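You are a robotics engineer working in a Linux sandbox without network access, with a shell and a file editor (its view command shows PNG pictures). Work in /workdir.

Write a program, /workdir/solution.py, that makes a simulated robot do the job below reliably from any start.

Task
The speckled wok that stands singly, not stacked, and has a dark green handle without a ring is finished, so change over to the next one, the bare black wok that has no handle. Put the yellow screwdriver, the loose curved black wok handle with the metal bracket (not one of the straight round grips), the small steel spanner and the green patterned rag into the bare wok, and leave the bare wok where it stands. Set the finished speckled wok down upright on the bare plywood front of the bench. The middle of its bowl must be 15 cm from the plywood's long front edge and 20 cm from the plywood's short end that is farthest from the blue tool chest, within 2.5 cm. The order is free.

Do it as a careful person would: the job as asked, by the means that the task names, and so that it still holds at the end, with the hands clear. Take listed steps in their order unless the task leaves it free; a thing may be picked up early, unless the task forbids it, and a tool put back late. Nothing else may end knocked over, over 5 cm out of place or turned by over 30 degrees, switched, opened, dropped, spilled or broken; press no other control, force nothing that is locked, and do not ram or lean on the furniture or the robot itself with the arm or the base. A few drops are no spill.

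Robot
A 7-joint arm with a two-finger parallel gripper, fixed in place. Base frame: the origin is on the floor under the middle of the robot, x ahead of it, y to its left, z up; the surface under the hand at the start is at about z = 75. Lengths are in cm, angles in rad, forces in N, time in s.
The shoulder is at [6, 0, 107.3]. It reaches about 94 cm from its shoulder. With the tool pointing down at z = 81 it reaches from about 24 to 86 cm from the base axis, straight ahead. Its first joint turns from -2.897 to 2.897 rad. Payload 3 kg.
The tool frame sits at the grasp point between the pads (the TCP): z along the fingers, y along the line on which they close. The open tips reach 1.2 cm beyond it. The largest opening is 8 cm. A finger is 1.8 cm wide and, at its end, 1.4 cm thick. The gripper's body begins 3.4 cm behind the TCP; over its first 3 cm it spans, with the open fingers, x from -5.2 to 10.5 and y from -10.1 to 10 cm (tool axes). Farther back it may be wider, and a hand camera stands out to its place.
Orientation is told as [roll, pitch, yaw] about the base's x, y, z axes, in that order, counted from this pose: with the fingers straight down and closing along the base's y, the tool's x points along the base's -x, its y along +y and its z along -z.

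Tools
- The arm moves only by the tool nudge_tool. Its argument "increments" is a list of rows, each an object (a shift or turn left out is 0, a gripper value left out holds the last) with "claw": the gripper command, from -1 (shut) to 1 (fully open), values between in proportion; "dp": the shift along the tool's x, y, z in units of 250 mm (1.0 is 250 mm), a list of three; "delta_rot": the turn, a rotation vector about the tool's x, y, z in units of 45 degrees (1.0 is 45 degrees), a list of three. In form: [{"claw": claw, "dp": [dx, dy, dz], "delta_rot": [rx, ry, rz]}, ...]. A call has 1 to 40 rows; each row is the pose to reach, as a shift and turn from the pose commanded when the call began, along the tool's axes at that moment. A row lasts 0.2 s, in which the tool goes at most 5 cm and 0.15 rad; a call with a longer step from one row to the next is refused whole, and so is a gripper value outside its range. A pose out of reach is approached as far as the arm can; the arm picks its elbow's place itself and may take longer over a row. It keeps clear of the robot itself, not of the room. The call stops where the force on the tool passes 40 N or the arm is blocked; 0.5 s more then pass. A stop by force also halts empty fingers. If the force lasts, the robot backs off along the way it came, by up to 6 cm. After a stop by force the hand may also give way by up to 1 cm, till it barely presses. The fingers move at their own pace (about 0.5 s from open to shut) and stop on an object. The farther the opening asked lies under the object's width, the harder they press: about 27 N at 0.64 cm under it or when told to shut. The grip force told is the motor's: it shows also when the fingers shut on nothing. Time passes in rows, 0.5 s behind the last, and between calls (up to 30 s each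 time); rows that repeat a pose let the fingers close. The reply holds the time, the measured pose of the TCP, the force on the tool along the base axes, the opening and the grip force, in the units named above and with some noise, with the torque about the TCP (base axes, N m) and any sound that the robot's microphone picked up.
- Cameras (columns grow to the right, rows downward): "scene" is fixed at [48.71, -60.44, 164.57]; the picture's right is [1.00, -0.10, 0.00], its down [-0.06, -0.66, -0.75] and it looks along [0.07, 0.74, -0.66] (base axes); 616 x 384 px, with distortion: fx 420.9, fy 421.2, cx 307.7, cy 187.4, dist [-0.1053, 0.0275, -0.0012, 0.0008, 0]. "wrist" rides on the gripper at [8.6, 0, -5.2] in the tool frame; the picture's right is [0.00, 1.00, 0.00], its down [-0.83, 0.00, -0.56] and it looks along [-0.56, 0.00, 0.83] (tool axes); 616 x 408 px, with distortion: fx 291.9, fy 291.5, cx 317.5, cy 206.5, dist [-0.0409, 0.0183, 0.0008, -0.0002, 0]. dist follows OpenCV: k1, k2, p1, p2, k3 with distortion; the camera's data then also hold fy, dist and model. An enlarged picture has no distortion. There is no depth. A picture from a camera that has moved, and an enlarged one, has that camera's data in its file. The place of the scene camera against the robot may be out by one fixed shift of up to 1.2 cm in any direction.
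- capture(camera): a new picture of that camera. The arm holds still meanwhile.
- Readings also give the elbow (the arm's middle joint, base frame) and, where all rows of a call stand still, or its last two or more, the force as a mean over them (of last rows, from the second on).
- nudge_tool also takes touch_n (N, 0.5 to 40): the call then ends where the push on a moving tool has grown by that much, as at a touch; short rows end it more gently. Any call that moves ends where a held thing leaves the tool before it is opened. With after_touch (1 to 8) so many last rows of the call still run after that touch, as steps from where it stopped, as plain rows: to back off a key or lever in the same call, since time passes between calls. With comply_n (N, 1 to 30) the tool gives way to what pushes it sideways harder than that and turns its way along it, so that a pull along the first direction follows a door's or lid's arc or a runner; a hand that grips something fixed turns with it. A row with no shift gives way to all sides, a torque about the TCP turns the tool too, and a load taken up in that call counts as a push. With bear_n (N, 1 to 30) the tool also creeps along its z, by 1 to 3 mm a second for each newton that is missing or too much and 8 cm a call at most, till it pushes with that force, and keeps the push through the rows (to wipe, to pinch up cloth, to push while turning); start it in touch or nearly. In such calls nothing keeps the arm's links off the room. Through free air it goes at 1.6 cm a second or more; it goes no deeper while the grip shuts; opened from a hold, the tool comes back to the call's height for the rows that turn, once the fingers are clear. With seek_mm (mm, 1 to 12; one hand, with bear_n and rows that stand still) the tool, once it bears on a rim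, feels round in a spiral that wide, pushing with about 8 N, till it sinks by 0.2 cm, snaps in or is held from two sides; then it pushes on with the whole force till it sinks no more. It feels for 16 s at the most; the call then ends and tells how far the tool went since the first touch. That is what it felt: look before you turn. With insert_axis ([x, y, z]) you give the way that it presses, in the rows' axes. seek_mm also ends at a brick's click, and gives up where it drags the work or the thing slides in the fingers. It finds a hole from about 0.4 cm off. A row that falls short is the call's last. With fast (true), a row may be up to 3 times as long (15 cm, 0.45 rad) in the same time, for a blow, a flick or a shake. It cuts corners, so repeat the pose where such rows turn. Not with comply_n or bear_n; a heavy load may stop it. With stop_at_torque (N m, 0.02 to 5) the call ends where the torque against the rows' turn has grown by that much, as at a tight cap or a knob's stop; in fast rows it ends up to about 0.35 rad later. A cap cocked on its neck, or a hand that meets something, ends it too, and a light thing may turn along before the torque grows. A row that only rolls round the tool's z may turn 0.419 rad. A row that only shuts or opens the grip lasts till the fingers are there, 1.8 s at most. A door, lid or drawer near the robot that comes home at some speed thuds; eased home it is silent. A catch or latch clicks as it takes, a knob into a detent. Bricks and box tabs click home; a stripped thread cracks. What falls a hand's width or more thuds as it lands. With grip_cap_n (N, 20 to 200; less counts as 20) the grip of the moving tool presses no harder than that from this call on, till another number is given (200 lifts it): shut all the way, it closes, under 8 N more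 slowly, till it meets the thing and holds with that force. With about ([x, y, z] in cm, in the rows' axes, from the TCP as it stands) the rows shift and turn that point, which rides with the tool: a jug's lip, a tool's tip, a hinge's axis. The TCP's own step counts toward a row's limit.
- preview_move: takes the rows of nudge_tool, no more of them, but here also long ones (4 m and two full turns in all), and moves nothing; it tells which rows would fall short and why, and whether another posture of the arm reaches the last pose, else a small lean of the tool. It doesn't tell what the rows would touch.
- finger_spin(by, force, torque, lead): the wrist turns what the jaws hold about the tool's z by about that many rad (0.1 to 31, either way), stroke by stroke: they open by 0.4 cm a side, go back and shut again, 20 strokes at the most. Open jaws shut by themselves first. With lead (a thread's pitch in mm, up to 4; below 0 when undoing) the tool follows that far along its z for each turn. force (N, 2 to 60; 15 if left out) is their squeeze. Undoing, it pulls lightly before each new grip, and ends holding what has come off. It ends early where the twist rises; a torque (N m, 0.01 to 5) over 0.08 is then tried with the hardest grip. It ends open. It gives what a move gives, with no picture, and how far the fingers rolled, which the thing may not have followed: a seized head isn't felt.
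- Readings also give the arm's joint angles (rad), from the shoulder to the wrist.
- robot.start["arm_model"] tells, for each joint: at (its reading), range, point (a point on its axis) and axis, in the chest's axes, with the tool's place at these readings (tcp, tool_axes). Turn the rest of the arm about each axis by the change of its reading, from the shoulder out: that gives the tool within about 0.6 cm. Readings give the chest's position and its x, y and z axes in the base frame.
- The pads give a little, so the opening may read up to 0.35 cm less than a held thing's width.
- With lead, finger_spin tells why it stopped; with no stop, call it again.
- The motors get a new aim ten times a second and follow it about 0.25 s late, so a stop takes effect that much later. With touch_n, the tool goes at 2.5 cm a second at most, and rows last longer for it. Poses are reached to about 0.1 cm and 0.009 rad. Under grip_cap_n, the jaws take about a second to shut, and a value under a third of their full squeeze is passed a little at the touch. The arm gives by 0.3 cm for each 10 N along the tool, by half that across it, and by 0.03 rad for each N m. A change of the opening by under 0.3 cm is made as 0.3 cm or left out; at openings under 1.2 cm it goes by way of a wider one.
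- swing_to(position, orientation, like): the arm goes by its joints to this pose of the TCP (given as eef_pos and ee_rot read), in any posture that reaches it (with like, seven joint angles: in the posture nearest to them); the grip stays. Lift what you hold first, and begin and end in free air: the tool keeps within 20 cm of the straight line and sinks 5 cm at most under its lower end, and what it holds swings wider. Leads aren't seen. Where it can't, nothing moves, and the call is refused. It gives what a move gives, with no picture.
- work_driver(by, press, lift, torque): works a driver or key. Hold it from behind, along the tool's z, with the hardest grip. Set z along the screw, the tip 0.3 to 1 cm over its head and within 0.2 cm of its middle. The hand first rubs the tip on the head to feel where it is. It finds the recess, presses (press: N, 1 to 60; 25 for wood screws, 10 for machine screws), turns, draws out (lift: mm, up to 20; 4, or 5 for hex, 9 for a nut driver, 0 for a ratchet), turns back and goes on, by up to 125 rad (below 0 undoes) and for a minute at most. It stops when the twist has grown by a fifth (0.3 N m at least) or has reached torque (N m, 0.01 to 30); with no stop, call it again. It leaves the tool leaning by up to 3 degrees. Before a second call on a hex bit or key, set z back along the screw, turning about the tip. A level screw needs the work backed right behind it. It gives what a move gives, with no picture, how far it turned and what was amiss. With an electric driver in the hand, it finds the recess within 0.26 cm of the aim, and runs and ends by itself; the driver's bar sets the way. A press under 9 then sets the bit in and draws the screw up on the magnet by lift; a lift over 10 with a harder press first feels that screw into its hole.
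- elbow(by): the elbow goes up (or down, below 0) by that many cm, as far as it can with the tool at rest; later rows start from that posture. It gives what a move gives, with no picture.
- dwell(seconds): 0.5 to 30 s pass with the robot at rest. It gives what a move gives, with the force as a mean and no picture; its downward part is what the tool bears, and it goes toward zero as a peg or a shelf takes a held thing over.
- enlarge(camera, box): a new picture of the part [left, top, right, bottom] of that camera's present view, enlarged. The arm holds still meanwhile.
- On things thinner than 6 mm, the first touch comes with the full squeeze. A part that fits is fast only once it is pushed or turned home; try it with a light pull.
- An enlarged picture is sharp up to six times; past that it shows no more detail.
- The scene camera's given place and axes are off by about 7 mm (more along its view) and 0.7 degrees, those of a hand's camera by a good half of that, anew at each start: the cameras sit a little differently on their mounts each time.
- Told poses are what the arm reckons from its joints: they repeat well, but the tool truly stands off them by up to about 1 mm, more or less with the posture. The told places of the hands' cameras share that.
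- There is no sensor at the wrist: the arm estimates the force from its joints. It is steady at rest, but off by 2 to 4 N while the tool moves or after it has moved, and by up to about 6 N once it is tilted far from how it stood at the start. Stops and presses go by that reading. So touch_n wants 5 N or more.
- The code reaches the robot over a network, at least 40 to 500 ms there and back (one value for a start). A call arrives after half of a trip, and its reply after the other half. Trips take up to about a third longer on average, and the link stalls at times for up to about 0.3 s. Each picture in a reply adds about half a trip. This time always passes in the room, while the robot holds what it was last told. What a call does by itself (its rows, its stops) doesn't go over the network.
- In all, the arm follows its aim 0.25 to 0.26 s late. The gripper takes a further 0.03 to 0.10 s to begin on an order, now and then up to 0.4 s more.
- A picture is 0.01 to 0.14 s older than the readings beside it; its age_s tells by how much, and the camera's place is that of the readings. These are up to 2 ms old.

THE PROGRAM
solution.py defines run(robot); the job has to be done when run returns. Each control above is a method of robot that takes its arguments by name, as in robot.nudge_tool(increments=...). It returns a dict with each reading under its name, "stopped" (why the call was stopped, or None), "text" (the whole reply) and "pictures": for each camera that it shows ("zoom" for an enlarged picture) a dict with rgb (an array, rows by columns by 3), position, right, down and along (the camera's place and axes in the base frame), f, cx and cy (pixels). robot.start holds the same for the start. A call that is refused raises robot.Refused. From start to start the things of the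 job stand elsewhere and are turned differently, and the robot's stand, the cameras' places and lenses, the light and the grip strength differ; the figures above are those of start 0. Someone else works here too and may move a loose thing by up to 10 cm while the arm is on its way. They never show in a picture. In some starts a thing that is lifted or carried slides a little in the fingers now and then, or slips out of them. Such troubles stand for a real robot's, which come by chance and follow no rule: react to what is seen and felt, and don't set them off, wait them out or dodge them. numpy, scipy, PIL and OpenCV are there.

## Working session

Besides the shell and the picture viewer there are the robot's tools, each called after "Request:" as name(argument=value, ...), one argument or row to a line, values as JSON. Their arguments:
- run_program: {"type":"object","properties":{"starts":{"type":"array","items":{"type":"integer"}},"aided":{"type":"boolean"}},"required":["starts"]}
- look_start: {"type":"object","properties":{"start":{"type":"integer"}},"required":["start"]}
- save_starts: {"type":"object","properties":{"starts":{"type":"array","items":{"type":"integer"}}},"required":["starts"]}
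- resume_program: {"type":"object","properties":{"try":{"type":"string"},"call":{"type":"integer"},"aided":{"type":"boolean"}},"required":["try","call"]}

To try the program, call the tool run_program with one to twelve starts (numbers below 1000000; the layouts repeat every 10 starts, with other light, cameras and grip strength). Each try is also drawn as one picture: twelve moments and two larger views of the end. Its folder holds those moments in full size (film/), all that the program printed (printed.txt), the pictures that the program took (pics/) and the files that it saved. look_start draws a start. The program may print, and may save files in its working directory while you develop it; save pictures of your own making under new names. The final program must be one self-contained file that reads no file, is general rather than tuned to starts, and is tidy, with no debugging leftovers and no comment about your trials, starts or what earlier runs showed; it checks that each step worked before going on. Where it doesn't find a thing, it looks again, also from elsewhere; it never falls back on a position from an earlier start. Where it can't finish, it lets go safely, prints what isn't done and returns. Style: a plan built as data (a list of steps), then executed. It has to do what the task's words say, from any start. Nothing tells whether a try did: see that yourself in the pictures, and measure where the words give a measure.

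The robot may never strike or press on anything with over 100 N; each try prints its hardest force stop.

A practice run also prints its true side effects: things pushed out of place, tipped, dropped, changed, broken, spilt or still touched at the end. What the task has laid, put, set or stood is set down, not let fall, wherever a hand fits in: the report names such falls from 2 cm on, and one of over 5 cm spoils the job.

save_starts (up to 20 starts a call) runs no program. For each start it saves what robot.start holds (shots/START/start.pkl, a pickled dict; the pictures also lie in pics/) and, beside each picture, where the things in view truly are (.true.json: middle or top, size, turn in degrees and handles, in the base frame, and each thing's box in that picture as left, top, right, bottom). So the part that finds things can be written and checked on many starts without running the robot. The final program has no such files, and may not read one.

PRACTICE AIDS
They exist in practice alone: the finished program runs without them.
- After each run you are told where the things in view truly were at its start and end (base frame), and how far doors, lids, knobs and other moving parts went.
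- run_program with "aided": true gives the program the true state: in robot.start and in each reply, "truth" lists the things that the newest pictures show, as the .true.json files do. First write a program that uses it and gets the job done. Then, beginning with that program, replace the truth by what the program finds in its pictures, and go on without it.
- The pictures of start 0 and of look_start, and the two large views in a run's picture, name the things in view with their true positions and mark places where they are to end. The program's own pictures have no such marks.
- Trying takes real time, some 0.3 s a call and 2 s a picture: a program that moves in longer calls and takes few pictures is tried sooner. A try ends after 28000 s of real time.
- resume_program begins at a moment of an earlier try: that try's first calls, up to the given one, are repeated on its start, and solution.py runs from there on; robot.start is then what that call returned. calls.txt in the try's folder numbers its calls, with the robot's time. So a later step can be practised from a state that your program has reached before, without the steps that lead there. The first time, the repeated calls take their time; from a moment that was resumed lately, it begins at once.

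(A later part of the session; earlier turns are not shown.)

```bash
                print(f"{thing.name}: {trouble}; trying again")
                if self.taken_from:
                    hints.insert(0, at_height(self.arm.position, seen.place[2]))
            self.let_go()
        raise Failed(trouble)

    def in_bare_wok(self, seen, views):
        self.scene.bare = find_again(views, self.scene.bare) or self.scene.bare
        return flat_distance(seen.place, self.scene.bare.centre) < self.scene.bare.radius - 4

    def choose_grasp(self, thing, seen, views, blocked):
        """The reachable grasp that is squarest and keeps the hand's body best clear."""
        grounds = [(view, np.any(bench_masks(view.colours()), axis=0).astype(np.float32)) for view in views]
        woks, options = self.scene.woks, []
        for flip, skew, shift, pitch in product((0, math.pi), thing.skews, thing.shifts, (0.0, -0.25, 0.25)):
            axes = tool_axes(seen.yaw + flip + skew, pitch)
            position = seen.place + shift * heading(seen.yaw)
            tips = position + np.outer([-1, 1], axes[:, 1]) * (thing.opening / 2 + 0.7)
            position[2] = max(seen.place[2] + thing.above, ground(tips, woks).max() + TIP)
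            gap = clearance(position, axes, woks)
            cost = (1.5 * abs(skew) + 0.2 * abs(shift) + 5 * abs(pitch) + 1.5 * max(0, 1.5 - gap) + 4 * (gap < 0.3)
                    + 8 * crowding(position, axes, grounds) + 0.15 * abs(self.arm.chain.twist(position, axes) - 0.3)
                    + sum(4 for place, turn in blocked
                          if flat_distance(place, position) < 2.5 and np.linalg.norm(turn - axes) < 0.4))
            options.append((cost, position, axes))
        for _, position, axes in sorted(options, key=lambda option: option[0]):
            if self.arm.reaches(position, axes) and self.arm.reaches(at_height(position, CARRY_Z + 3), axes):
                return position, axes
        raise Failed("it is out of reach")

    def approach(self, thing, seen, position, axes):
        """Bring the open fingers over the grasp, and tell whether the thing still lies there."""
        self.arm.travel(at_height(position, CARRY_Z + 3), axes)
        self.arm.fingers(thing.opening)
        self.arm.go(at_height(position, max(position[2] + 7, BENCH_Z + 10)), axes)
        again = thing.find([self.scene.view()], seen.place, 4, [seen.place[2]], self.scene.woks)
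        if not again or again.score < 0.7 * thing.least:
            return False
        offset = again.place - seen.place
        return (abs(offset @ heading(seen.yaw)) < 2.0 and abs(offset @ heading(seen.yaw + math.pi / 2)) < 0.8
                and abs(math.sin(again.yaw - seen.yaw)) < 0.2)

    def holds(self, thing):
        return thing.held[0] < self.arm.opening < thing.held[1]

    def take(self, thing, position, axes):
        """Feel down to the grasp, shut the fingers and lift."""
        arm = self.arm
        if not arm.feel_down(position - 0.45 * thing.flat * UP, axes, position[2] + (0.5 if thing.flat else 0.9)):
            raise Failed("the hand met something on its way down")
        if arm.stopped:
            arm.move(arm.position + 0.12 * UP, axes)
        arm.fingers(0.0, rows=5)
        self.taken_from = arm.position, axes
        if not self.holds(thing):
            raise Failed("the fingers did not get it")
        arm.move(at_height(position, CARRY_Z), axes, pace=2)
        if arm.stopped or not self.holds(thing):
            raise Failed("it was lost while lifting")

    def lay(self, thing, ahead):
        """Carry the thing, whose middle lies so far ahead of the fingers, into the bare wok and let it go low."""
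        arm, scene = self.arm, self.scene
        lengthwise = bearing(scene.back)
        yaw = min((lengthwise, lengthwise + math.pi),
                  key=lambda angle: abs(arm.chain.twist(scene.bare.centre, tool_axes(angle)) - 0.3))
        axes = tool_axes(yaw)
        offset = thing.lane * scene.along - np.clip(0.6 * ahead, -2, 2) * heading(yaw)
        arm.go(at_height(scene.bare.centre + offset, CARRY_Z), axes, pace=3)
        spot = scene.find_bare().centre + offset
        if flat_distance(spot, arm.position) > 0.3 or arm.position[2] > CARRY_Z + 1:
            arm.go(at_height(spot, CARRY_Z), axes, pace=3)
        if not self.holds(thing):
            raise Failed("it was lost on the way")
        if not arm.feel_down(at_height(spot, BENCH_Z + 1.2), axes, thing.rests + 3.0) and self.holds(thing):
            raise Failed("it could not be lowered into the wok")
        arm.fingers(max(arm.opening + 1.6, thing.opening / 2), rows=3)
        self.taken_from = None
        arm.move(arm.position + 3 * UP, axes, pace=1)
        self.let_go()

    def lies_in_wok(self, thing):
        views = [self.scene.view()]
        seen = thing.find(views, self.scene.bare.centre, 8, [thing.rests], self.scene.woks)
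        return bool(seen) and seen.score >= 0.8 * thing.least and self.in_bare_wok(seen, views)

    # the finished wok

    def move_wok(self):
        """Draw the finished wok clear of its neighbours, carry it to its place, and set it right if need be."""
        scene, trouble = self.scene, "it did not come to its place"
        expected, carried = scene.finished.centre, False
        for _ in range(ATTEMPTS + 3):
            wok = scene.find_finished(expected)
            way = scene.goal - wok.centre
            miss = np.linalg.norm(way)
            if miss < 1.2:
                return
            crowded = (wok.centre - scene.seam) @ scene.back > 12 or clearance(
                *self.handle_grasp(wok.centre, wok.handle), scene.others + [scene.bare]) < 1.5
            try:
                if miss < 5 or (crowded and miss > 12):
                    expected = self.draw(wok, way * min(1.0, 10 / miss))
                else:
                    expected = self.carry(wok, scene.goal)
            except Failed as failure:
                trouble = str(failure)
                print(f"speckled wok: {trouble}; trying again")
                expected = wok.centre + (arm_shift(self.taken_from, self.arm) if self.taken_from else 0)
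            self.let_go()
        raise Failed(trouble)

    @staticmethod
    def handle_grasp(centre, handle):
        """Deep across the handle's root, leaning so that the hand's body bears on the handle."""
        return at_height(centre + 18.9 * heading(handle), BENCH_Z + 5.8), tool_axes(handle, 0.3)

    def reach_in(self, wok, position, axes, opening, held):
        """Check from above that the wok still stands there, go in along the fingers and shut them."""
        arm = self.arm
        arm.travel(position - 15 * axes[:, 2], axes)
        arm.fingers(opening)
        again = fit_rim([self.scene.view()], wok.centre, (wok.radius, wok.depth))
        if not again or again.share < 0.4 or flat_distance(again.centre, wok.centre) > 0.9:
            raise Failed("it is no longer where it was seen")
        arm.go(position - 6 * axes[:, 2], axes)
        if not arm.move(position, axes, pace=0.5, touch_n=12) and np.linalg.norm(arm.position - position) > 0.7:
            arm.move(position - 10 * axes[:, 2], axes)
            raise Failed("the hand met something on its way down")
        arm.fingers(0.0, rows=5)
        self.taken_from = arm.position, axes
        if not held[0] < arm.opening < held[1]:
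            raise Failed("the fingers did not get it")

    def back_out(self, opening):
        self.arm.fingers(opening, rows=3)
        self.taken_from = None
        self.arm.move(self.arm.position - 14 * self.arm.axes[:, 2])

    def draw(self, wok, shift):
        """Slide the wok over the bench by its rim; returns where it should then stand."""
        arm, options = self.arm, []
        for pushing, side, aside in product((0, 1), (1, -1), (0.0, -0.4, 0.4)):
            spoke = bearing(shift) + pushing * math.pi + aside
            position = at_height(wok.centre + (wok.radius - 0.3) * heading(spoke), BENCH_Z + wok.depth - 0.9)
            axes = tool_axes(spoke - side * math.pi / 2, 0.0, -0.4 * side)
            poses = [position - 15 * axes[:, 2], position, position + shift]
            if abs(wrap(spoke - wok.handle)) > 0.8 and all(arm.reaches(pose, axes) for pose in poses):
                gap = min(clearance(pose, axes, self.scene.others + [self.scene.bare]) for pose in poses)
                cost = 1.5 * pushing + 2 * abs(aside) - 2 * gap + 0.2 * abs(arm.chain.twist(position, axes) - 0.3)
                options.append((cost, position, axes))
        if not options:
            raise Failed("its rim is out of reach")
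        _, position, axes = min(options, key=lambda option: option[0])
        self.reach_in(wok, position, axes, 4.0, (0.1, 1.5))
        arm.move(position + shift + 0.3 * UP, axes, pace=min(1.0, np.linalg.norm(shift) / 5))
        self.back_out(4.0)
        return wok.centre + shift

    def carry(self, wok, goal):
        """Lift the wok by its handle, carry it low to the goal and set it down; returns where it should stand."""
        arm, lift = self.arm, 3.2 * UP
        position, axes = self.handle_grasp(wok.centre, wok.handle)
        for turn in (0.0, 0.3, -0.3, 0.6, -0.6, 1.0, -1.0, 1.5, -1.5):
            end, end_axes = self.handle_grasp(goal, wok.handle + turn)
            tail = goal + (wok.radius + 18) * heading(wok.handle + turn)
            if arm.reaches(end, end_axes) and all(flat_distance(tail, other.centre) > other.radius + 2
                                                  for other in self.scene.others + [self.scene.bare]):
                break
        else:
            raise Failed("there is no room for its handle at the new place")
        self.reach_in(wok, position, axes, 5.5, (1.7, 3.3))
        arm.go(position + lift, axes, pace=0.7)
        arm.go(end + lift, end_axes, pace=1.5)
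        arm.move(end, end_axes, pace=0.5)
        self.back_out(5.5)
        return goal


def arm_shift(taken_from, arm):
    return at_height(arm.position - taken_from[0], 0.0)


# ---------------------------------------------------------------------- plan

SPANNER = Thing("spanner", find_spanner, heights=(75.35,), least=0.6, opening=4.5, held=(0.25, 1.9), above=0.85,
                flat=True, shifts=(0.0, -1.5, 1.5, -2.5, 2.5), skews=(0.0, -0.3, 0.3, -0.55, 0.55, -0.8, 0.8),
                middle=0.0, lane=-0.5, rests=75.6)
SCREWDRIVER = Thing("screwdriver", find_screwdriver, heights=tuple(np.arange(75.8, 84, 0.4)), least=0.7, opening=5.0,
                    held=(1.2, 2.8), above=-0.5, flat=False, shifts=(0.0, -1.5), skews=(0.0, -0.3, 0.3),
                    middle=3.5, lane=2.0, rests=77.2)
LOOSE_HANDLE = Thing("loose handle", find_handle, heights=tuple(np.arange(76.5, 85, 1.4)), least=0.67, opening=5.0,
                     held=(1.2, 3.5), above=-0.25, flat=False, shifts=(0.0, -1.5, 1.5), skews=(0.0, -0.3, 0.3),
                     middle=-1.5, lane=-2.3, rests=79.3)
RAG = Thing("rag", find_rag, heights=tuple(np.arange(75.4, 84, 0.6)), least=0.4, opening=7.5, held=(0.12, 5.0),
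            above=0.8, flat=True, shifts=(0.0, -1.5, 1.5, -3.0, 3.0), skews=(0.0, -0.3, 0.3),
            middle=0.0, lane=2.0, rests=79.5)

# The spanner lies on the plywood, the screwdriver in the finished wok, and that wok and the handle hem in the rag.
PLAN = [("put the spanner into the bare wok", Job.put_in, SPANNER),
        ("put the screwdriver into the bare wok", Job.put_in, SCREWDRIVER),
        ("set the speckled wok on the plywood", Job.move_wok),
        ("put the loose handle into the bare wok", Job.put_in, LOOSE_HANDLE),
        ("put the rag into the bare wok", Job.put_in, RAG),
        ("check the speckled wok's place", Job.move_wok)]


def execute(job, steps):
    """Carry out the steps in order; returns those that did not work."""
    left = []
    for step in steps:
        name, action, *arguments = step
        try:
            action(job, *arguments)
            print(f"done: {name}")
        except (Failed, job.arm.robot.Refused) as failure:
            print(f"failed: {name}: {failure}")
            left.append(step)
        job.let_go()
    return left


def run(robot):
    job, survey = Job(robot), [("survey the bench", Job.survey)]
    if execute(job, execute(job, survey)):
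        left = PLAN
    else:
        left = execute(job, execute(job, PLAN))
    for name, *_ in left:
        print(f"NOT DONE: {name}")
E
python3 - <<'E'
s=open('p_arm.py').read()
s=s.replace('''    def fingers(self''','''    def go(self, position, axes=None, pace=4.0):
        """A move that has to arrive."""
        if not self.move(position, axes, pace):
            raise Failed(f"the arm was stopped ({self.stopped})")

    def feel_down(self, position, axes, highest):
        """Go down gently until the hand touches something or arrives; True if it ends at `highest` or lower."""
        slow_from = at_height(position, highest + 1.0)
        for touch in (6, 8):
            if self.position[2] < slow_from[2] + 0.3 or self.move(slow_from, axes, pace=0.5, touch_n=touch):
                self.move(position, axes, pace=0.3, touch_n=touch)
            if self.position[2] <= highest:
                return True
            self.move(self.position + 0.8 * UP, axes, pace=0.5)
        return False

    def fingers(self''')
a=s.index("    def travel(self"); b=s.index("    def picture(self")
s=s[:a]+'''    def reaches(self, position, axes):
        return self.chain.solve(position, axes) is not None

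    def travel(self, position, axes):
        """Take the empty hand through free air to a pose, arriving with the elbow up."""
        posture = self.chain.solve(position, axes)
        if posture is None:
            raise Failed("a pose is out of reach")
        yaw, pitch, roll = tool_angles(axes)
        try:
            self.note(self.robot.swing_to(position=position.tolist(), orientation=[roll, pitch, yaw],
                                          like=posture.tolist()))
        except self.robot.Refused:
            self.move(position, axes)
        if self.stopped:
            raise Failed(f"the arm was stopped ({self.stopped})")

'''+s[b:]
open('p_arm.py','w').write(s)
s=open('p_head.py').read().replace("from dataclasses import dataclass","from dataclasses import dataclass, replace\nfrom itertools import product\nfrom typing import Callable")
open('p_head.py','w').write(s)
E
cat > dbg.py <<'E'


# ---- development logging (never part of the final program)
import pickle, time, traceback
_LOG = open('log.txt', 'w'); _SHOTS = []; _T = {}
np.set_printoptions(precision=2, suppress=True, linewidth=200)
def _log(*a): print(*a, file=_LOG, flush=True)
_note = Arm.note
def _n(self, rep):
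    ok = _note(self, rep)
    _log('   t', rep['t'], self.position, np.array(tool_angles(self.axes)), (rep['stopped'] or '')[:70], 'F', rep['ft_force'], 'o', rep['opening'], rep['grip_force'], [l[:80] for l in rep.get('text', '').split('\n') if 'sound' in l or 'heard' in l] or '')
    return ok
Arm.note = _n
def _pic(self):
    rep = self.robot.capture(camera='wrist')
    who = ' '.join(f.name for f in traceback.extract_stack()[-6:-2])
    _log('shot', len(_SHOTS), who)
    for t in rep.get('truth') or []:
        n = t['name']
        if n in ('spanner', 'screwdriver', 'patterned rag', 'bare wok', 'speckled wok') and 'centre' in t:
            if n in _T and flat_distance(t['centre'], _T[n]) > 0.7: _log('   MOVED', n, _T[n], t['centre'], t.get('yaw'))
            _T[n] = t['centre']
    _SHOTS.append((who, rep['pictures']['wrist'], rep.get('truth'), self.position.copy(), self.axes.copy(), self.opening))
    return rep['pictures']['wrist']
Arm.picture = _pic
def _wrap(f, name):
    def g(*a, **k):
        t0 = time.time(); out = f(*a, **k); _log(' ', name, repr(out)[:400].replace('\n', ''), f'{time.time()-t0:.1f}s'); return out
    return g
for _t in (SPANNER, SCREWDRIVER, LOOSE_HANDLE, RAG): _t.find = _wrap(_t.find, 'find ' + _t.name)
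for _f in ('find_woks', 'find_again', 'find_edge', 'chest_side', 'handle_bearing', 'find_seam'): globals()[_f] = _wrap(globals()[_f], _f)
_cg = Job.choose_grasp
def _c(self, thing, seen, views, blocked):
    p, R = _cg(self, thing, seen, views, blocked); _log('  grasp', p, 'skew', round(wrap(tool_angles(R)[0] - seen.yaw), 2), 'pitch', round(tool_angles(R)[1], 2), 'gap', round(clearance(p, R, self.scene.woks), 2)); return p, R
Job.choose_grasp = _c
_sv = Scene.survey
def _s(self): _sv(self); _log('GOAL', self.goal, 'mount', self.mount.error, self.mount.cast); _SHOTS.append(('mount', self.mount.error, self.mount.cast))
Scene.survey = _s
_print = print
def print(*a, **k):
    _print(*a, **k)
    if 'file' not in k: _print('##', *a, file=_LOG, flush=True)
_run = run
def run(robot):
    try: _run(robot)
    finally: pickle.dump(_SHOTS, open('shots.pkl', 'wb'))
E
cat > build.sh <<'E'
#!/bin/bash
cd /workdir/dev
cat p_head.py p_arm.py p_view.py p_outline.py p_wok.py p_bench.py p_things.py p_clear.py p_scene.py p_job.py "$@" > ../solution.py
python3 -m py_compile ../solution.py && wc -l ../solution.py
E
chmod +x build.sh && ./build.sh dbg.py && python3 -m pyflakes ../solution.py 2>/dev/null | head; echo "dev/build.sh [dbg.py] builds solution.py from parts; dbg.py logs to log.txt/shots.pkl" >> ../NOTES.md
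```

```text
1341 ../solution.py
```

Request:
run_program(
  starts=[1],
  aided=true,
)

```text
start 1: the program ran to its end; ended at 1063 s after 574 calls; force stops 1, the hardest at 40 N; side effects: handle was dropped, not set down; wok handle was let fall 5 cm into its place; picture: runs/011_start1/film.png
truly, at the start (base frame, cm): screwdriver middle [43.4, 68.6, 77.3], turned 51.0 degrees; bare wok middle [44.9, 22.3, 79.1], turned -45.0 degrees; wok handle middle [65.8, 48.2, 80.2], turned -133.0 degrees; spanner middle [23.1, 32.3, 75.2], turned 72.0 degrees; speckled wok middle [45.2, 66.1, 79.4], turned -29.0 degrees; plywood bench front top [43.5, 21.6, 75.0], turned -45.0 degrees; patterned rag middle [53.2, 50.1, 75.2], its own corners [[49.4, 44.4, 75.5], [47.3, 47.4, 75.3], [56.8, 55.6, 75.3], [58.9, 52.6, 75.5]], 41% lying open; wok handle middle [24.2, 77.9, 81.1], turned -29.0 degrees
truly, at the end (base frame, cm): bare wok middle [44.9, 22.3, 79.1], turned -45.0 degrees; wok handle middle [64.5, 47.0, 80.7], turned -124.0 degrees; spanner middle [43.6, 21.6, 75.5], turned -134.0 degrees; speckled wok middle [28.4, 65.7, 79.4], turned -33.0 degrees; plywood bench front top [43.5, 21.6, 75.0], turned -45.0 degrees; patterned rag middle [46.7, 20.7, 77.5], its own corners [[43.4, 14.8, 76.5], [41.4, 17.2, 78.0], [50.0, 26.1, 78.5], [51.9, 23.8, 76.8]], 31% lying open; wok handle middle [8.1, 78.7, 81.1], turned -32.0 degrees
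g left the tool; the commanded pose is now the measured one); trying again
done: put the screwdriver into the bare wok
speckled wok: the fingers did not get it; trying again
speckled wok: the fingers did not get it; trying again
speckled wok: the fingers did not get it; trying again
speckled wok: the fingers did not get it; trying again
speckled wok: the fingers did not get it; trying again
speckled wok: the fingers did not get it; trying again
speckled wok: the fingers did not get it; trying again
failed: set the speckled wok on the plywood: the fingers did not get it
loose handle: it was lost while lifting; trying again
failed: put the loose handle into the bare wok: it was not found
done: put the rag into the bare wok
speckled wok: the fingers did not get it; trying again
speckled wok: the fingers did not get it; trying again
speckled wok: the fingers did not get it; trying again
speckled wok: the fingers did not get it; trying again
speckled wok: the fingers did not get it; trying again
speckled wok: the fingers did not get it; trying again
speckled wok: the fingers did not get it; trying again
speckled wok: the fingers did not get it; trying again
failed: check the speckled wok's place: the fingers did not get it
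speckled wok: the fingers did not get it; trying again
speckled wok: the fingers did not get it; trying again
speckled wok: the fingers did not get it; trying again
speckled wok: a pose is out of reach; trying again
speckled wok: a pose is out of reach; trying again
speckled wok: a pose is out of reach; trying again
speckled wok: a pose is out of reach; trying again
speckled wok: a pose is out of reach; trying again
speckled wok: a pose is out of reach; trying again
failed: set the speckled wok on the plywood: a pose is out of reach
failed: put the loose handle into the bare wok: it was not found
speckled wok: a pose is out of reach; trying again
speckled wok: a pose is out of reach; trying again
speckled wok: a pose is out of reach; trying again
speckled wok: a pose is out of reach; trying again
speckled wok: a pose is out of reach; trying again
speckled wok: a pose is out of reach; trying again
speckled wok: a pose is out of reach; trying again
speckled wok: a pose is out of reach; trying again
speckled wok: a pose is out of reach; trying again
failed: check the speckled wok's place: a pose is out of reach
NOT DONE: set the speckled wok on the plywood
NOT DONE: put the loose handle into the bare wok
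NOT DONE: check the speckled wok's place
```

```bash
cd /workdir && wc -l dev/p_*.py && cut -c1-230 runs/011_start1/log.txt | sed 's/np.float64//g; s/array//g' | sed -n 1,165p
```

```text
  191 dev/p_arm.py
   80 dev/p_bench.py
   39 dev/p_clear.py
   16 dev/p_head.py
  311 dev/p_job.py
  108 dev/p_outline.py
  172 dev/p_scene.py
  137 dev/p_things.py
  106 dev/p_view.py
  135 dev/p_wok.py
 1295 total
   t 0.0 [ 10.64  48.2  111.11] [0. 0. 0.]  F [0.0, 0.0, 0.0] o 8.0 0.1 
   t 2.7 [ 35.33  36.9  129.36] [0.9  0.48 0.  ]  F [1.3, 0.4, -1.5] o 8.0 0.1 
shot 0 _s survey find_bench look
   t 5.5 [ 53.17  -0.07 129.4 ] [0.   0.48 0.  ]  F [0.9, 0.5, -0.1] o 8.0 0.1 
shot 1 _s survey find_bench look
   t 8.3 [ 35.28 -36.94 129.37] [-0.9   0.48  0.  ]  F [0.0, 0.7, -0.4] o 8.0 0.1 
shot 2 _s survey find_bench look
  find_seam (([43.02, 41.98,  0.  ]), ([ 0.7 ,  0.71, -0.  ])) 0.1s
   t 11.6 [ 56.41  10.67 119.37] [-0.37 -0.    0.  ]  F [0.4, -0.9, -1.0] o 8.0 0.0 
shot 3 _s survey find_bench look
   t 14.9 [ 10.67  57.25 119.35] [2.06 0.   0.  ]  F [0.7, -0.4, 1.0] o 8.0 0.0 
shot 4 _s survey find_bench look
  chest_side 1 0.0s
  find_woks [Wok(centre=([45.06, 22.57,  0.  ]), radius=(14.875818110121466), depth=(7.799832597564548), share=(0.897196261682243), handle=None), Wok(centre=([45.05, 66.61,  0.  ]), radius=n
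   t 17.6 [ 42.03  16.2  121.34] [1.13 0.15 0.  ]  F [1.9, 0.0, -1.0] o 8.0 0.0 
shot 5 _s survey identify_woks look
   t 20.8 [ 36.13  61.42 120.72] [ 0.53  0.07 -0.  ]  F [0.8, 0.8, -0.1] o 8.0 0.1 
shot 6 _s survey identify_woks look
   t 23.4 [ 72.59  37.88 117.88] [ 0.89 -0.13 -0.  ]  F [-0.4, -0.6, -1.1] o 8.0 0.0 
shot 7 _s survey identify_woks look
  find_woks [Wok(centre=([45.05, 22.6 ,  0.  ]), radius=(14.865571816224465), depth=(7.854661348830375), share=(0.878099173553719), handle=None), Wok(centre=([45.11, 66.29,  0.  ]), radius=n
  handle_bearing ((0.7999999999999998), (0.14113058973775175)) 0.2s
  find_woks [Wok(centre=([44.92, 22.26,  0.  ]), radius=(14.816593076372332), depth=(8.01211831143978), share=(1.0), handle=None), Wok(centre=([45.17, 66.04,  0.  ]), radius=(15.75
  handle_bearing ((2.6240000000000006), (0.7661400151531726)) 0.2s
  handle_bearing ((2.6240000000000006), (0.7639399896046701)) 0.2s
  find_seam (([38.9 , 45.66,  0.  ]), ([ 0.7 ,  0.71, -0.  ])) 0.1s
  find_edge (44.400000000000006) 0.3s
   t 29.5 [ 13.87  50.81 108.78] [2.17 0.15 0.  ]  F [1.7, -0.6, -0.4] o 8.0 0.1 
shot 8 survey find_goal look_twice look
   t 32.6 [  7.97  51.44 108.76] [ 0.77  0.15 -0.  ]  F [1.8, -0.2, -1.4] o 8.0 0.0 
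shot 9 survey find_goal look_twice look
  find_edge (20.200000000000003) 0.0s
  find_edge (14.600000000000001) 0.0s
GOAL [15.69 50.88  0.  ] mount [ 0.38 -0.34 -0.01  0.   -0.01  0.01] [-0.    0.    0.01]
## done: survey the bench
  find spanner Sighting(place=([23.13, 32.18, 75.35]), yaw=1.2501459157368096, score=1.0) 1.3s
   t 36.2 [21.44 32.2  99.53] [-0.02  0.15  0.01]  F [2.6, 1.5, 1.0] o 8.0 0.1 
shot 11 put_in locate look_twice look
   t 40.1 [24.06 30.76 99.49] [2.18 0.15 0.  ]  F [0.2, -1.2, 0.2] o 8.0 0.2 
shot 12 put_in locate look_twice look
  find spanner Sighting(place=([23.05, 32.14, 75.35]), yaw=1.2479511763991853, score=1.0) 0.1s
  find_again Wok(centre=([44.92, 22.2 ,  0.  ]), radius=(14.810503906890666), depth=(8.0), share=(0.9895833333333334), handle=None) 0.0s
  grasp [23.53 33.56 76.2 ] skew 0.55 pitch 0.25 gap 1.5
   t 42.6 [23.57 33.58 92.97] [ 1.79  0.25 -0.  ]  F [-0.7, -2.4, 0.5] o 8.0 0.0 
   t 43.9 [23.56 33.57 93.  ] [ 1.79  0.25 -0.  ]  F [-0.6, -2.3, -0.8] o 4.5 0.1 
   t 45.4 [23.46 33.49 85.04] [ 1.8   0.25 -0.  ]  F [1.3, -0.8, -0.7] o 4.5 0.1 
shot 13 run execute put_in approach
  find spanner Sighting(place=([23.04, 31.89, 75.35]), yaw=1.2347327101342245, score=1.0) 0.0s
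   t 50.4 [23.5  33.62 77.64] [ 1.8   0.25 -0.  ]  F [0.4, -0.3, -1.2] o 4.5 0.1 
   t 52.6 [23.56 33.55 76.41] [1.8  0.25 0.  ] stopped in row 8: the force on the tool changed by as much as was aske F [1.2, -6.0, 22.8] o 4.5 0.1 
   t 53.6 [23.54 33.56 76.52] [1.8  0.25 0.  ]  F [1.0, -1.2, -0.1] o 4.5 0.0 
   t 54.6 [23.54 33.62 76.74] [1.8  0.25 0.  ] stopped in row 1: the force on the tool passed its limit at 40 N (the  F [1.1, 0.1, -1.0] o 0.4 0.0 
   t 57.2 [23.54 33.61 90.02] [1.8  0.25 0.  ]  F [-0.1, 0.6, -1.2] o 0.0 27.5 
## spanner: it was lost while lifting; trying again
   t 58.5 [23.6  33.59 98.06] [1.8  0.25 0.  ]  F [-0.1, 0.0, -1.5] o 0.0 26.9 
   t 60.0 [23.6  33.6  98.04] [1.8  0.25 0.  ]  F [-0.8, 0.0, -1.4] o 7.95 0.0 
   t 61.5 [24.53 32.21 99.58] [ 2.19  0.15 -0.  ]  F [1.5, 0.0, 0.2] o 7.95 0.0 
shot 14 put_in locate look_twice look
   t 65.4 [21.83 33.63 99.47] [-0.01  0.15 -0.  ]  F [3.1, -1.3, 0.0] o 7.95 0.1 
shot 15 put_in locate look_twice look
  find spanner Sighting(place=([22.84, 32.24, 75.35]), yaw=1.3041090629959895, score=1.0) 0.1s
  find_again Wok(centre=([44.93, 22.22,  0.  ]), radius=(14.810503906890666), depth=(8.0), share=(0.97), handle=None) 0.0s
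  grasp [22.18 29.83 76.2 ] skew -2.34 pitch 0.0 gap 1.0
   t 68.6 [22.21 29.79 92.96] [-1.04  0.   -0.  ]  F [1.3, -0.2, 0.9] o 7.95 0.0 
   t 69.8 [22.21 29.81 92.96] [-1.04  0.   -0.  ]  F [1.2, -0.3, 1.2] o 4.45 0.0 
   t 71.2 [22.14 29.9  84.98] [-1.04 -0.   -0.  ]  F [-0.6, 0.3, -0.8] o 4.45 0.1 
shot 16 run execute put_in approach
  find spanner Sighting(place=([22.91, 32.34, 75.35]), yaw=1.3295593339665581, score=1.0) 0.0s
   t 78.2 [22.21 29.79 77.78] [-1.04  0.    0.01]  F [-0.9, 0.7, 0.5] o 4.45 0.0 
   t 80.5 [22.26 29.83 76.23] [-1.04  0.   -0.  ] stopped in row 8: the force on the tool changed by as much as was aske F [0.6, -0.8, -1.0] o 4.45 0.1 
   t 81.4 [22.25 29.82 76.34] [-1.04  0.   -0.  ]  F [0.4, 0.4, -0.9] o 4.45 0.1 
   t 83.3 [22.25 29.82 76.33] [-1.04  0.   -0.  ]  F [0.9, 0.4, -1.1] o 0.69 35.2 
   t 85.8 [22.11 29.8  90.03] [-1.04 -0.   -0.  ]  F [0.3, -0.8, -2.1] o 0.69 34.9 
   t 90.2 [45.62 23.57 90.09] [ 0.78 -0.    0.  ]  F [0.0, -2.4, -1.1] o 0.69 35.1 
shot 17 execute put_in lay find_bare
   MOVED spanner [22.9, 32.4, 75.2] [43.6, 21.5, 89.0] -134.0
  find_again Wok(centre=([44.9, 22.3,  0. ]), radius=(14.810503906890666), depth=(8.0), share=(1.0), handle=None) 0.0s
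   t 96.9 [45.59 23.67 79.61] [ 0.79 -0.    0.  ]  F [1.0, -0.2, -0.5] o 0.69 34.6 
   t 100.5 [45.6  23.69 76.6 ] [ 0.79  0.   -0.  ] stopped in row 14: the force on the tool changed by as much as was ask F [0.6, -0.1, 0.0] o 0.69 35.5 
   t 102.0 [45.59 23.69 76.6 ] [ 0.79  0.   -0.  ]  F [0.6, 0.2, -0.3] o 2.29 0.0 
   t 103.4 [45.59 23.74 79.59] [ 0.79  0.   -0.  ]  F [-1.0, 0.0, -2.0] o 2.29 0.0 
   t 105.3 [45.57 23.72 98.04] [ 0.79 -0.   -0.  ]  F [-1.1, -0.8, -0.8] o 2.29 0.0 
   t 106.9 [45.58 23.72 98.03] [ 0.79 -0.   -0.  ]  F [-0.9, -0.7, -0.8] o 8.0 0.0 
shot 18 run execute put_in lies_in_wok
  find spanner Sighting(place=([43.44, 21.51, 75.6 ]), yaw=0.8037585574165624, score=1.0) 0.1s
  find_again Wok(centre=([44.88, 22.3 ,  0.  ]), radius=(14.810503906890666), depth=(8.0), share=(1.0), handle=None) 0.0s
## done: put the spanner into the bare wok
  find screwdriver Sighting(place=([46.33, 66.16, 76.6 ]), yaw=2.39161927727736, score=1.0) 6.7s
   t 117.5 [ 47.17  64.7  100.8 ] [2.12 0.15 0.  ]  F [0.8, -0.4, 0.0] o 8.0 0.1 
shot 19 put_in locate look_twice look
   t 121.7 [ 44.64  66.3  100.77] [-0.08  0.15 -0.  ]  F [2.2, 1.1, -0.5] o 8.0 0.1 
shot 20 put_in locate look_twice look
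  find screwdriver Sighting(place=([46.15, 66.23, 77.  ]), yaw=2.445491734654013, score=1.0) 0.3s
  find_again None 0.0s
  grasp [46.15 66.23 76.5 ] skew 0.0 pitch 0.0 gap 1.01
   t 126.7 [46.17 66.25 92.97] [ 2.44 -0.    0.  ]  F [1.5, 0.2, 0.5] o 8.0 0.0 
   t 127.9 [46.17 66.25 92.99] [ 2.44 -0.    0.  ]  F [1.6, 0.1, 0.4] o 5.0 0.1 
   t 129.2 [46.14 66.2  85.05] [2.45 0.01 0.  ]  F [-0.3, 0.0, -0.8] o 5.0 0.1 
shot 21 run execute put_in approach
  find screwdriver Sighting(place=([45.96, 66.27, 77.  ]), yaw=2.452531339202093, score=1.0) 0.0s
   t 133.8 [46.12 66.25 78.35] [ 2.45 -0.    0.  ]  F [-0.3, -0.1, -0.1] o 5.0 0.1 
   t 136.3 [46.24 66.23 76.55] [2.44 0.01 0.  ]  F [0.2, 0.8, 1.9] o 5.0 0.0 
   t 138.4 [46.21 66.23 76.55] [2.44 0.   0.  ]  F [0.3, 1.0, 1.0] o 2.08 34.5 
   t 140.9 [46.09 66.17 89.98] [2.44 0.   0.  ]  F [0.7, 1.4, -3.0] o 2.18 0.6 
   t 141.6 [46.12 65.69 89.98] [ 2.43 -0.    0.  ] stopped in row 1: the held thing left the tool; the commanded pose is  F [1.3, -0.1, 2.4] o 0.0 27.6 ['heard: thud']
## screwdriver: the arm was stopped (stopped in row 1: the held thing left the tool; the commanded pose is now the measured one); trying again
   t 142.9 [46.11 65.67 97.95] [ 2.43 -0.    0.  ]  F [0.8, 1.3, -0.2] o 0.0 27.1 
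   t 144.3 [46.11 65.68 97.99] [ 2.43 -0.    0.  ]  F [0.9, 1.2, -0.1] o 7.98 0.0 
   t 145.8 [ 47.02  64.26 101.08] [2.12 0.14 0.  ]  F [1.8, 0.3, -1.9] o 7.98 0.0 
shot 22 put_in locate look_twice look
   MOVED screwdriver [43.4, 68.6, 77.3] [43.8, 70.7, 77.5] 68.0
   t 149.8 [ 44.41  65.81 101.16] [-0.08  0.15  0.  ]  F [0.3, -0.3, -0.9] o 7.98 0.0 
shot 23 put_in locate look_twice look
  find screwdriver Sighting(place=([47.44, 69.6 , 75.8 ]), yaw=2.7661567604715023, score=1.0) 0.4s
  find_again None 0.0s
  grasp [48.83 69.05 76.95] skew 0.3 pitch 0.25 gap -0.29
   t 155.7 [48.85 69.06 92.99] [3.07 0.25 0.  ]  F [1.1, -1.4, -0.6] o 7.98 0.0 
   t 156.9 [48.85 69.06 92.99] [3.07 0.25 0.  ]  F [0.9, -2.1, -0.1] o 4.98 0.0 
   t 158.2 [48.77 69.1  84.97] [3.07 0.25 0.  ]  F [-0.6, -0.1, -0.3] o 4.98 0.1 
shot 24 run execute put_in approach
  find screwdriver Sighting(place=([46.24, 69.44, 75.8 ]), yaw=2.7917023013909716, score=1.0) 0.0s
   t 162.4 [48.83 69.   78.85] [3.07 0.25 0.  ]  F [-0.3, -0.3, -0.4] o 4.98 0.1 
   t 164.9 [48.85 69.07 76.9 ] [ 3.06  0.24 -0.  ]  F [1.9, 0.5, -0.3] o 4.98 0.1 
   t 166.8 [48.85 69.14 77.01] [ 3.06  0.25 -0.01]  F [0.3, -1.0, -0.2] o 2.07 35.5 
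   t 169.4 [48.9  69.04 89.99] [3.07 0.25 0.01]  F [1.2, -0.2, -1.4] o 2.07 35.0 
   t 175.3 [44.82 19.49 89.87] [0.79 0.   0.  ]  F [0.0, 1.9, 1.0] o 2.06 34.7 
shot 25 execute put_in lay find_bare
   MOVED screwdriver [43.8, 70.7, 77.5] [48.6, 23.4, 91.2] -49.0
  find_again Wok(centre=([44.92, 22.31,  0.  ]), radius=(14.810503906890666), depth=(8.0), share=(0.9230769230769231), handle=None) 0.0s
   t 180.9 [44.94 19.5  81.16] [ 0.79 -0.   -0.  ]  F [0.7, 0.3, 0.7] o 2.06 34.5 
   t 185.0 [44.91 19.49 77.59] [ 0.79  0.   -0.  ] stopped in row 17: the force on the tool changed by as much as was ask F [-0.3, 0.7, 0.7] o 2.06 35.0 
   t 186.6 [44.91 19.49 77.59] [ 0.79  0.   -0.  ]  F [-0.7, 0.8, -0.8] o 3.66 0.0 
   t 188.1 [44.96 19.48 80.56] [0.8  0.   0.01]  F [0.4, -0.2, 0.4] o 3.66 0.0 
   t 189.9 [44.89 19.48 98.02] [0.8  0.   0.01]  F [0.3, -1.0, -1.3] o 3.66 0.0 
   t 191.4 [44.9  19.49 98.01] [0.8  0.   0.01]  F [0.3, -1.0, -1.2] o 8.0 0.1 
shot 26 run execute put_in lies_in_wok
   MOVED screwdriver [48.6, 23.4, 91.2] [47.6, 22.4, 77.2] -46.0
  find screwdriver Sighting(place=([44.95, 19.74, 77.2 ]), yaw=0.8059880844694904, score=1.0) 0.0s
  find_again Wok(centre=([44.88, 22.33,  0.  ]), radius=(14.810503906890666), depth=(8.0), share=(1.0), handle=None) 0.0s
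## done: put the screwdriver into the bare wok
   t 195.7 [ 41.32  62.56 115.48] [ 1.66  0.11 -0.  ]  F [1.7, -0.2, 0.0] o 8.0 0.0 
shot 27 move_wok find_finished look_twice look
   t 198.5 [ 35.7   65.5  115.51] [0.55 0.1  0.  ]  F [1.3, 0.0, 0.9] o 8.0 0.1 
shot 28 move_wok find_finished look_twice look
  find_again Wok(centre=([45.13, 66.08,  0.  ]), radius=(15.77313903487133), depth=(8.5), share=(0.9958333333333333), handle=None) 0.0s
  find_again Wok(centre=([45.13, 66.08,  0.  ]), radius=(15.77313903487133), depth=(8.5), share=(0.9958333333333333), handle=None) 0.0s
  handle_bearing ((2.6240000000000006), (0.7143915601745224)) 0.1s
   t 202.4 [26.19 56.36 96.44] [ 2.05  0.   -0.4 ]  F [0.7, 0.3, -0.7] o 8.0 0.1 
   t 203.7 [26.18 56.31 96.41] [ 2.04  0.   -0.4 ]  F [0.8, -0.3, -1.5] o 4.0 0.1 
shot 29 execute move_wok draw reach_in
   t 205.4 [29.35 57.92 88.14] [ 2.05 -0.   -0.4 ]  F [1.3, 0.0, -0.4] o 4.0 0.1 
   t 209.3 [31.4  58.98 82.6 ] [ 2.05 -0.   -0.4 ]  F [1.0, -0.7, -0.1] o 4.0 0.0 
   t 211.2 [31.52 58.97 82.72] [ 2.03 -0.01 -0.42]  F [3.1, 0.3, 1.2] o 0.38 34.9 
   t 214.8 [22.48 54.36 83.05] [ 2.06  0.01 -0.4 ]  F [1.8, 0.8, -1.1] o 0.37 34.9 
   t 216.3 [22.44 54.26 82.91] [ 2.06  0.01 -0.38]  F [0.0, 1.3, -0.8] o 3.97 0.1 
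   t 218.0 [17.7  51.88 95.86] [ 2.06  0.01 -0.38]  F [2.2, -0.2, -1.5] o 3.97 0.0 
   t 218.9 [17.72 51.87 98.06] [ 2.07  0.01 -0.38]  F [1.2, -0.8, -2.3] o 3.97 0.1 
   t 220.2 [17.72 51.88 98.08] [ 2.06  0.01 -0.38]  F [1.5, -1.4, -2.4] o 7.97 0.0 
   t 222.9 [ 32.91  59.37 115.71] [ 1.79  0.15 -0.01]  F [0.9, -1.0, -1.3] o 7.97 0.0 
shot 30 move_wok find_finished look_twice look
   MOVED speckled wok [45.1, 66.1, 79.4] [35.7, 61.8, 79.4] -27.0
   t 225.9 [ 28.04  61.38 115.74] [0.59 0.15 0.  ]  F [1.4, -0.6, -1.2] o 7.97 0.0 
shot 31 move_wok find_finished look_twice look
  find_again Wok(centre=([35.69, 61.76,  0.  ]), radius=(15.77313903487133), depth=(8.5), share=(1.0), handle=None) 0.0s
  find_again Wok(centre=([35.69, 61.76,  0.  ]), radius=(15.77313903487133), depth=(8.5), share=(1.0), handle=None) 0.2s
```

View /workdir/runs/011_start1/film.png

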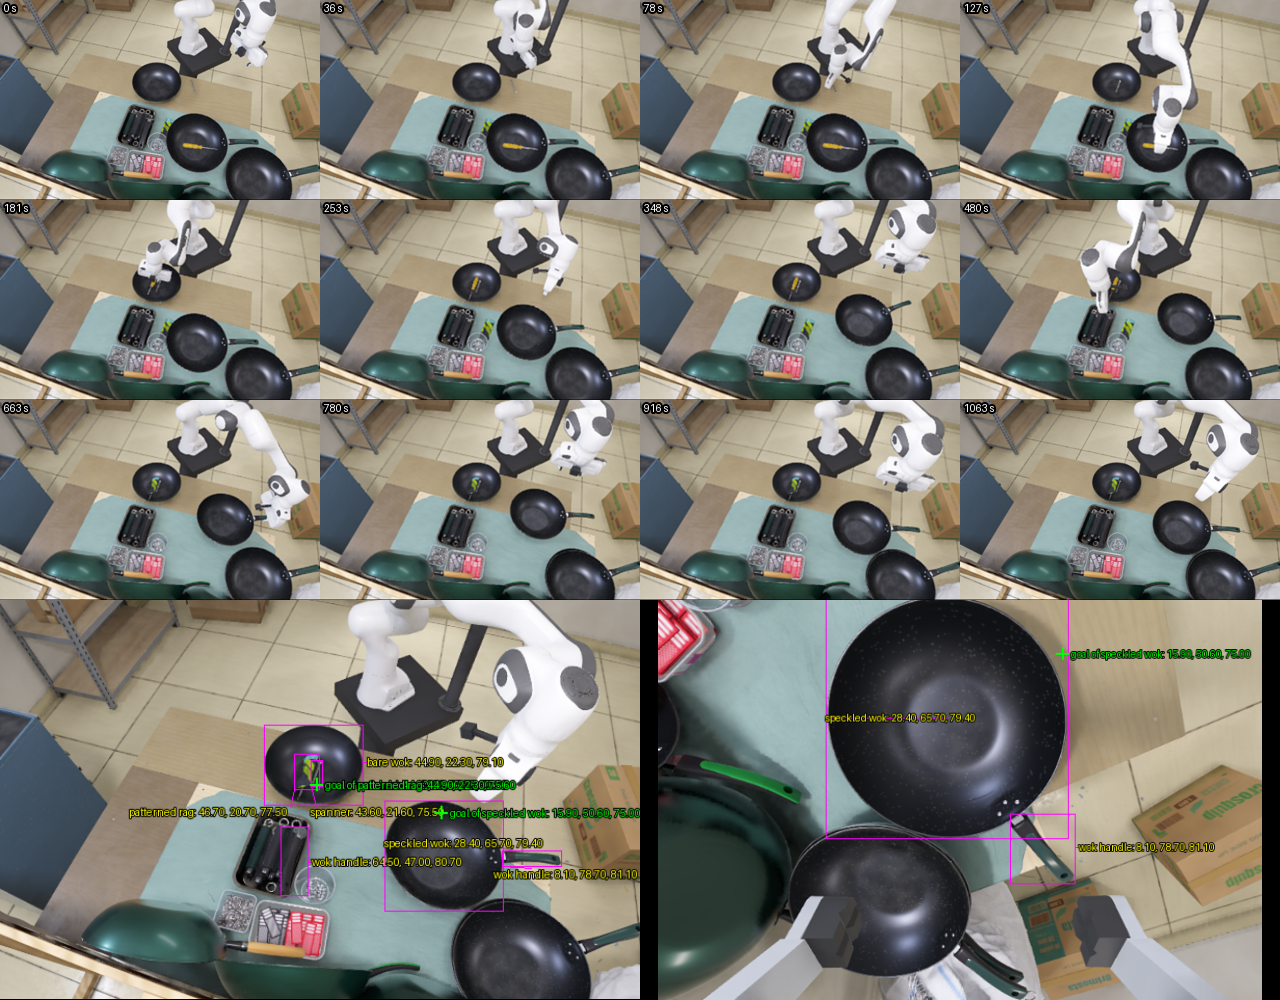

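```bash
cd /workdir && cat > dev/lg.sh <<'E'
#!/bin/bash
# usage: lg.sh dir from to
sed 's/np.float64//g; s/array//g; s/\([0-9]\.[0-9][0-9]\)[0-9]\+/\1/g; s/stopped in //; s/the force on the tool //; s/  */ /g' /workdir/runs/$1/log.txt | cut -c1-170 | sed -n "$2,$3p"
E
chmod +x dev/lg.sh; dev/lg.sh 011_start1 166 192; grep -n "failed: set" runs/011_start1/log.txt; L=$(grep -n "failed: set" runs/011_start1/log.txt | head -1 | cut -d: -f1); dev/lg.sh 011_start1 $L $((L+50))
```

```text
 handle_bearing ((2.67), (0.76)) 0.1s
 t 229.7 [14.89 72.29 95.13] [2.67 0.3 0. ] F [0.5, -1.0, 0.7] o 7.97 0.1 
 t 231.0 [14.88 72.3 95.11] [2.68 0.3 0. ] F [0.6, -1.1, 0.2] o 5.47 0.1 
shot 32 execute move_wok carry reach_in
 t 232.6 [17.2 71.16 86.53] [2.67 0.3 0. ] F [0.7, -0.4, -1.0] o 5.47 0.1 
 t 236.5 [18.91 70.27 80.77] [ 2.67 0.3 -0. ] F [0.0, 0.3, 0.0] o 5.47 0.0 
 t 238.4 [18.94 70.29 80.54] [2.67 0.27 0. ] F [0.8, -0.2, -2.6] o 0.64 34.9 
## speckled wok: the fingers did not get it; trying again
 t 239.3 [18.94 70.29 80.54] [ 2.67 0.27 -0. ] F [0.8, -0.2, -2.7] o 0.64 35.3 
 t 240.8 [18.91 70.29 80.63] [2.67 0.28 0. ] F [-0.7, -0.3, -7.5] o 2.6 0.0 
 t 243.5 [18.45 70.51 98.24] [ 2.67 0.3 -0. ] F [-1.0, 0.2, -10.1] o 2.78 10.0 
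 t 245.0 [18.53 70.4 98.24] [ 2.68 0.31 -0.01] F [2.2, -1.4, -0.6] o 8.0 0.0 ['heard: thud, thud']
 t 246.7 [ 32.29 59.39 115.78] [ 1.8 0.14 -0. ] F [0.0, -0.1, -1.0] o 8.0 0.2 
shot 33 move_wok find_finished look_twice look
 MOVED speckled wok [35.7, 61.8, 79.4] [37.4, 63.7, 79.4] -24.0
 t 249.6 [ 27.38 61.38 115.7 ] [0.59 0.14 0. ] F [2.2, -1.7, 0.0] o 8.0 0.0 
shot 34 move_wok find_finished look_twice look
 find_again Wok(centre=([37.34, 63.65, 0. ]), radius=(15.77), depth=(8.5), share=(0.99), handle=None) 0.0s
 find_again Wok(centre=([37.34, 63.65, 0. ]), radius=(15.77), depth=(8.5), share=(0.99), handle=None) 0.0s
 handle_bearing ((2.71), (0.76)) 0.1s
 t 253.0 [18.96 52.85 96.44] [ 2.11 -0. -0.4 ] F [1.6, -1.4, -0.2] o 8.0 0.1 
 t 254.2 [18.98 52.85 96.44] [ 2.1 -0. -0.4] F [1.6, -1.4, -0.2] o 4.0 0.1 
shot 35 execute move_wok draw reach_in
 t 256.1 [22.01 54.56 88.05] [ 2.1 0. -0.4] F [0.0, -0.1, 0.5] o 4.0 0.1 
 t 260.0 [24.02 55.74 82.65] [ 2.1 0. -0.4] F [2.4, -1.1, -1.3] o 4.0 0.0 
 t 261.9 [24.12 55.78 82.74] [ 2.09 -0. -0.42] F [2.8, -2.9, 0.3] o 0.37 35.2 
 t 265.4 [15.49 50.7 83. ] [ 2.11 0. -0.4 ] F [4.3, 0.3, -4.1] o 0.37 34.8 
311:## failed: set the speckled wok on the plywood: the fingers did not get it
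695:## failed: set the speckled wok on the plywood: a pose is out of reach
## failed: set the speckled wok on the plywood: the fingers did not get it
 find loose handle Sighting(place=([64.87, 46.94, 81.75]), yaw=(3.93), score=(0.70)) 5.8s
 t 421.3 [ 65.22 45.22 105.94] [1.77 0.15 0. ] F [0.4, -2.4, -0.8] o 7.97 0.0 
shot 54 put_in locate look_twice look
 MOVED speckled wok [21.9, 62.6, 79.4] [23.2, 62.7, 79.4] -28.0
 t 425.4 [ 63.31 47.66 106. ] [-0.43 0.14 0. ] F [2.8, -0.1, -0.5] o 7.97 0.0 
shot 55 put_in locate look_twice look
 find loose handle Sighting(place=([64.8 , 46.96, 81.81]), yaw=(3.93), score=(0.73)) 1.2s
 find_again Wok(centre=([45.09, 22.3 , 0. ]), radius=(14.81), depth=(8.0), share=(0.89), handle=None) 0.0s
 grasp [64.8 46.96 81.56] skew -3.14 pitch 0.0 gap 2.0
 t 429.5 [64.78 46.96 93.02] [0.79 0. 0. ] F [0.8, 1.4, 0.8] o 7.97 0.1 
 t 430.8 [64.79 46.94 93.02] [ 0.79 0. -0. ] F [0.7, 1.4, 0.9] o 4.97 0.1 
 t 431.9 [64.81 47.02 88.57] [0.79 0. 0. ] F [2.2, -0.1, 0.9] o 4.97 0.1 
shot 56 run execute put_in approach
 find loose handle Sighting(place=([64.69, 46.93, 82.36]), yaw=(3.93), score=(0.71)) 0.5s
 t 436.2 [64.84 46.99 83.44] [0.8 0. 0. ] F [0.6, 0.4, -0.4] o 4.97 0.0 
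 t 438.7 [64.78 46.92 81.55] [ 0.79 -0. 0. ] F [2.6, 0.7, 0.2] o 4.97 0.0 
 t 440.5 [64.79 46.91 81.57] [ 0.79 -0. 0. ] F [2.0, 0.4, -0.3] o 2.56 34.6 
 t 442.5 [64.81 46.94 89.94] [ 0.79 0. -0. ] row 6: the held thing left the tool; the commanded pose is F [1.8, -0.6, -1.0] o 0.0 27.2 ['heard: thud']
## loose handle: it was lost while lifting; trying again
 t 443.8 [64.83 46.89 97.93] [ 0.79 0. -0. ] F [1.2, 0.0, -3.7] o 0.0 27.5 
 t 445.3 [64.84 46.91 97.98] [ 0.79 0. -0. ] F [1.6, 0.2, -3.1] o 7.99 0.0 
 t 447.5 [ 65.19 45.25 106. ] [1.77 0.15 0. ] F [2.6, -1.4, -0.8] o 7.99 0.1 
shot 57 put_in locate look_twice look
 t 451.6 [ 63.26 47.7 106.05] [-0.43 0.15 0. ] F [0.9, -0.9, -1.1] o 7.99 0.0 
shot 58 put_in locate look_twice look
 find loose handle Sighting(place=([71.23, 42.33, 79.11]), yaw=(0.76), score=(0.56)) 1.6s
 t 454.8 [ 69.77 43.19 103.24] [-0.53 0.15 0. ] F [0.9, -0.2, 0.3] o 7.99 0.0 
shot 59 put_in locate look_twice look
 t 458.9 [ 71.39 40.62 103.31] [ 1.68 0.14 -0. ] F [1.7, 0.9, -0.4] o 7.99 0.0 
shot 60 put_in locate look_twice look
 find loose handle Sighting(place=([71.2 , 42.34, 78.4 ]), yaw=(0.79), score=(0.61)) 1.8s
 find loose handle Sighting(place=([64.87, 46.94, 81.75]), yaw=(3.93), score=(0.70)) 8.5s
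 t 472.2 [ 48.34 46.64 102.21] [1.96 0.15 0. ] F [1.6, -0.7, 1.4] o 7.99 0.1 
shot 61 put_in locate look_twice look
 t 476.2 [ 46.02 48.64 102.18] [-0.24 0.15 0. ] F [1.7, -1.2, 2.0] o 7.99 0.0 
shot 62 put_in locate look_twice look
 find loose handle Sighting(place=([62.82, 40.66, 79.27]), yaw=(3.90), score=(0.55)) 1.4s
 t 480.1 [ 61.22 41.51 103.56] [-0.48 0.15 -0. ] F [1.0, -0.7, -0.5] o 7.99 0.0 
shot 63 put_in locate look_twice look
 t 484.1 [ 62.93 39.04 103.5 ] [1.72 0.15 0. ] F [0.5, 0.7, 0.7] o 7.99 0.0 
shot 64 put_in locate look_twice look
 find loose handle Sighting(place=([68.55, 45.05, 76.34]), yaw=(0.80), score=(0.59)) 1.4s
 t 488.0 [ 19.09 48.44 102.24] [2.44 0.15 0. ] F [1.1, 1.0, -0.3] o 7.99 0.1 
shot 65 put_in locate look_twice look
 t 492.6 [ 16.34 49.08 102.13] [ 0.24 0.15 -0. ] F [1.3, -0.4, 0.8] o 7.99 0.1 
shot 66 put_in locate look_twice look
 find loose handle Sighting(place=([ 7.97, 26.23, 79.52]), yaw=(0.02), score=(0.30)) 1.2s
 t 495.9 [ 40.68 26.27 102.18] [-0.48 0.15 -0. ] F [0.3, 1.2, -0.1] o 7.99 0.0 
shot 67 put_in locate look_twice look
 t 499.8 [ 42.38 23.94 102.16] [1.72 0.15 0. ] F [0.1, -0.1, -1.0] o 7.99 0.1 
```

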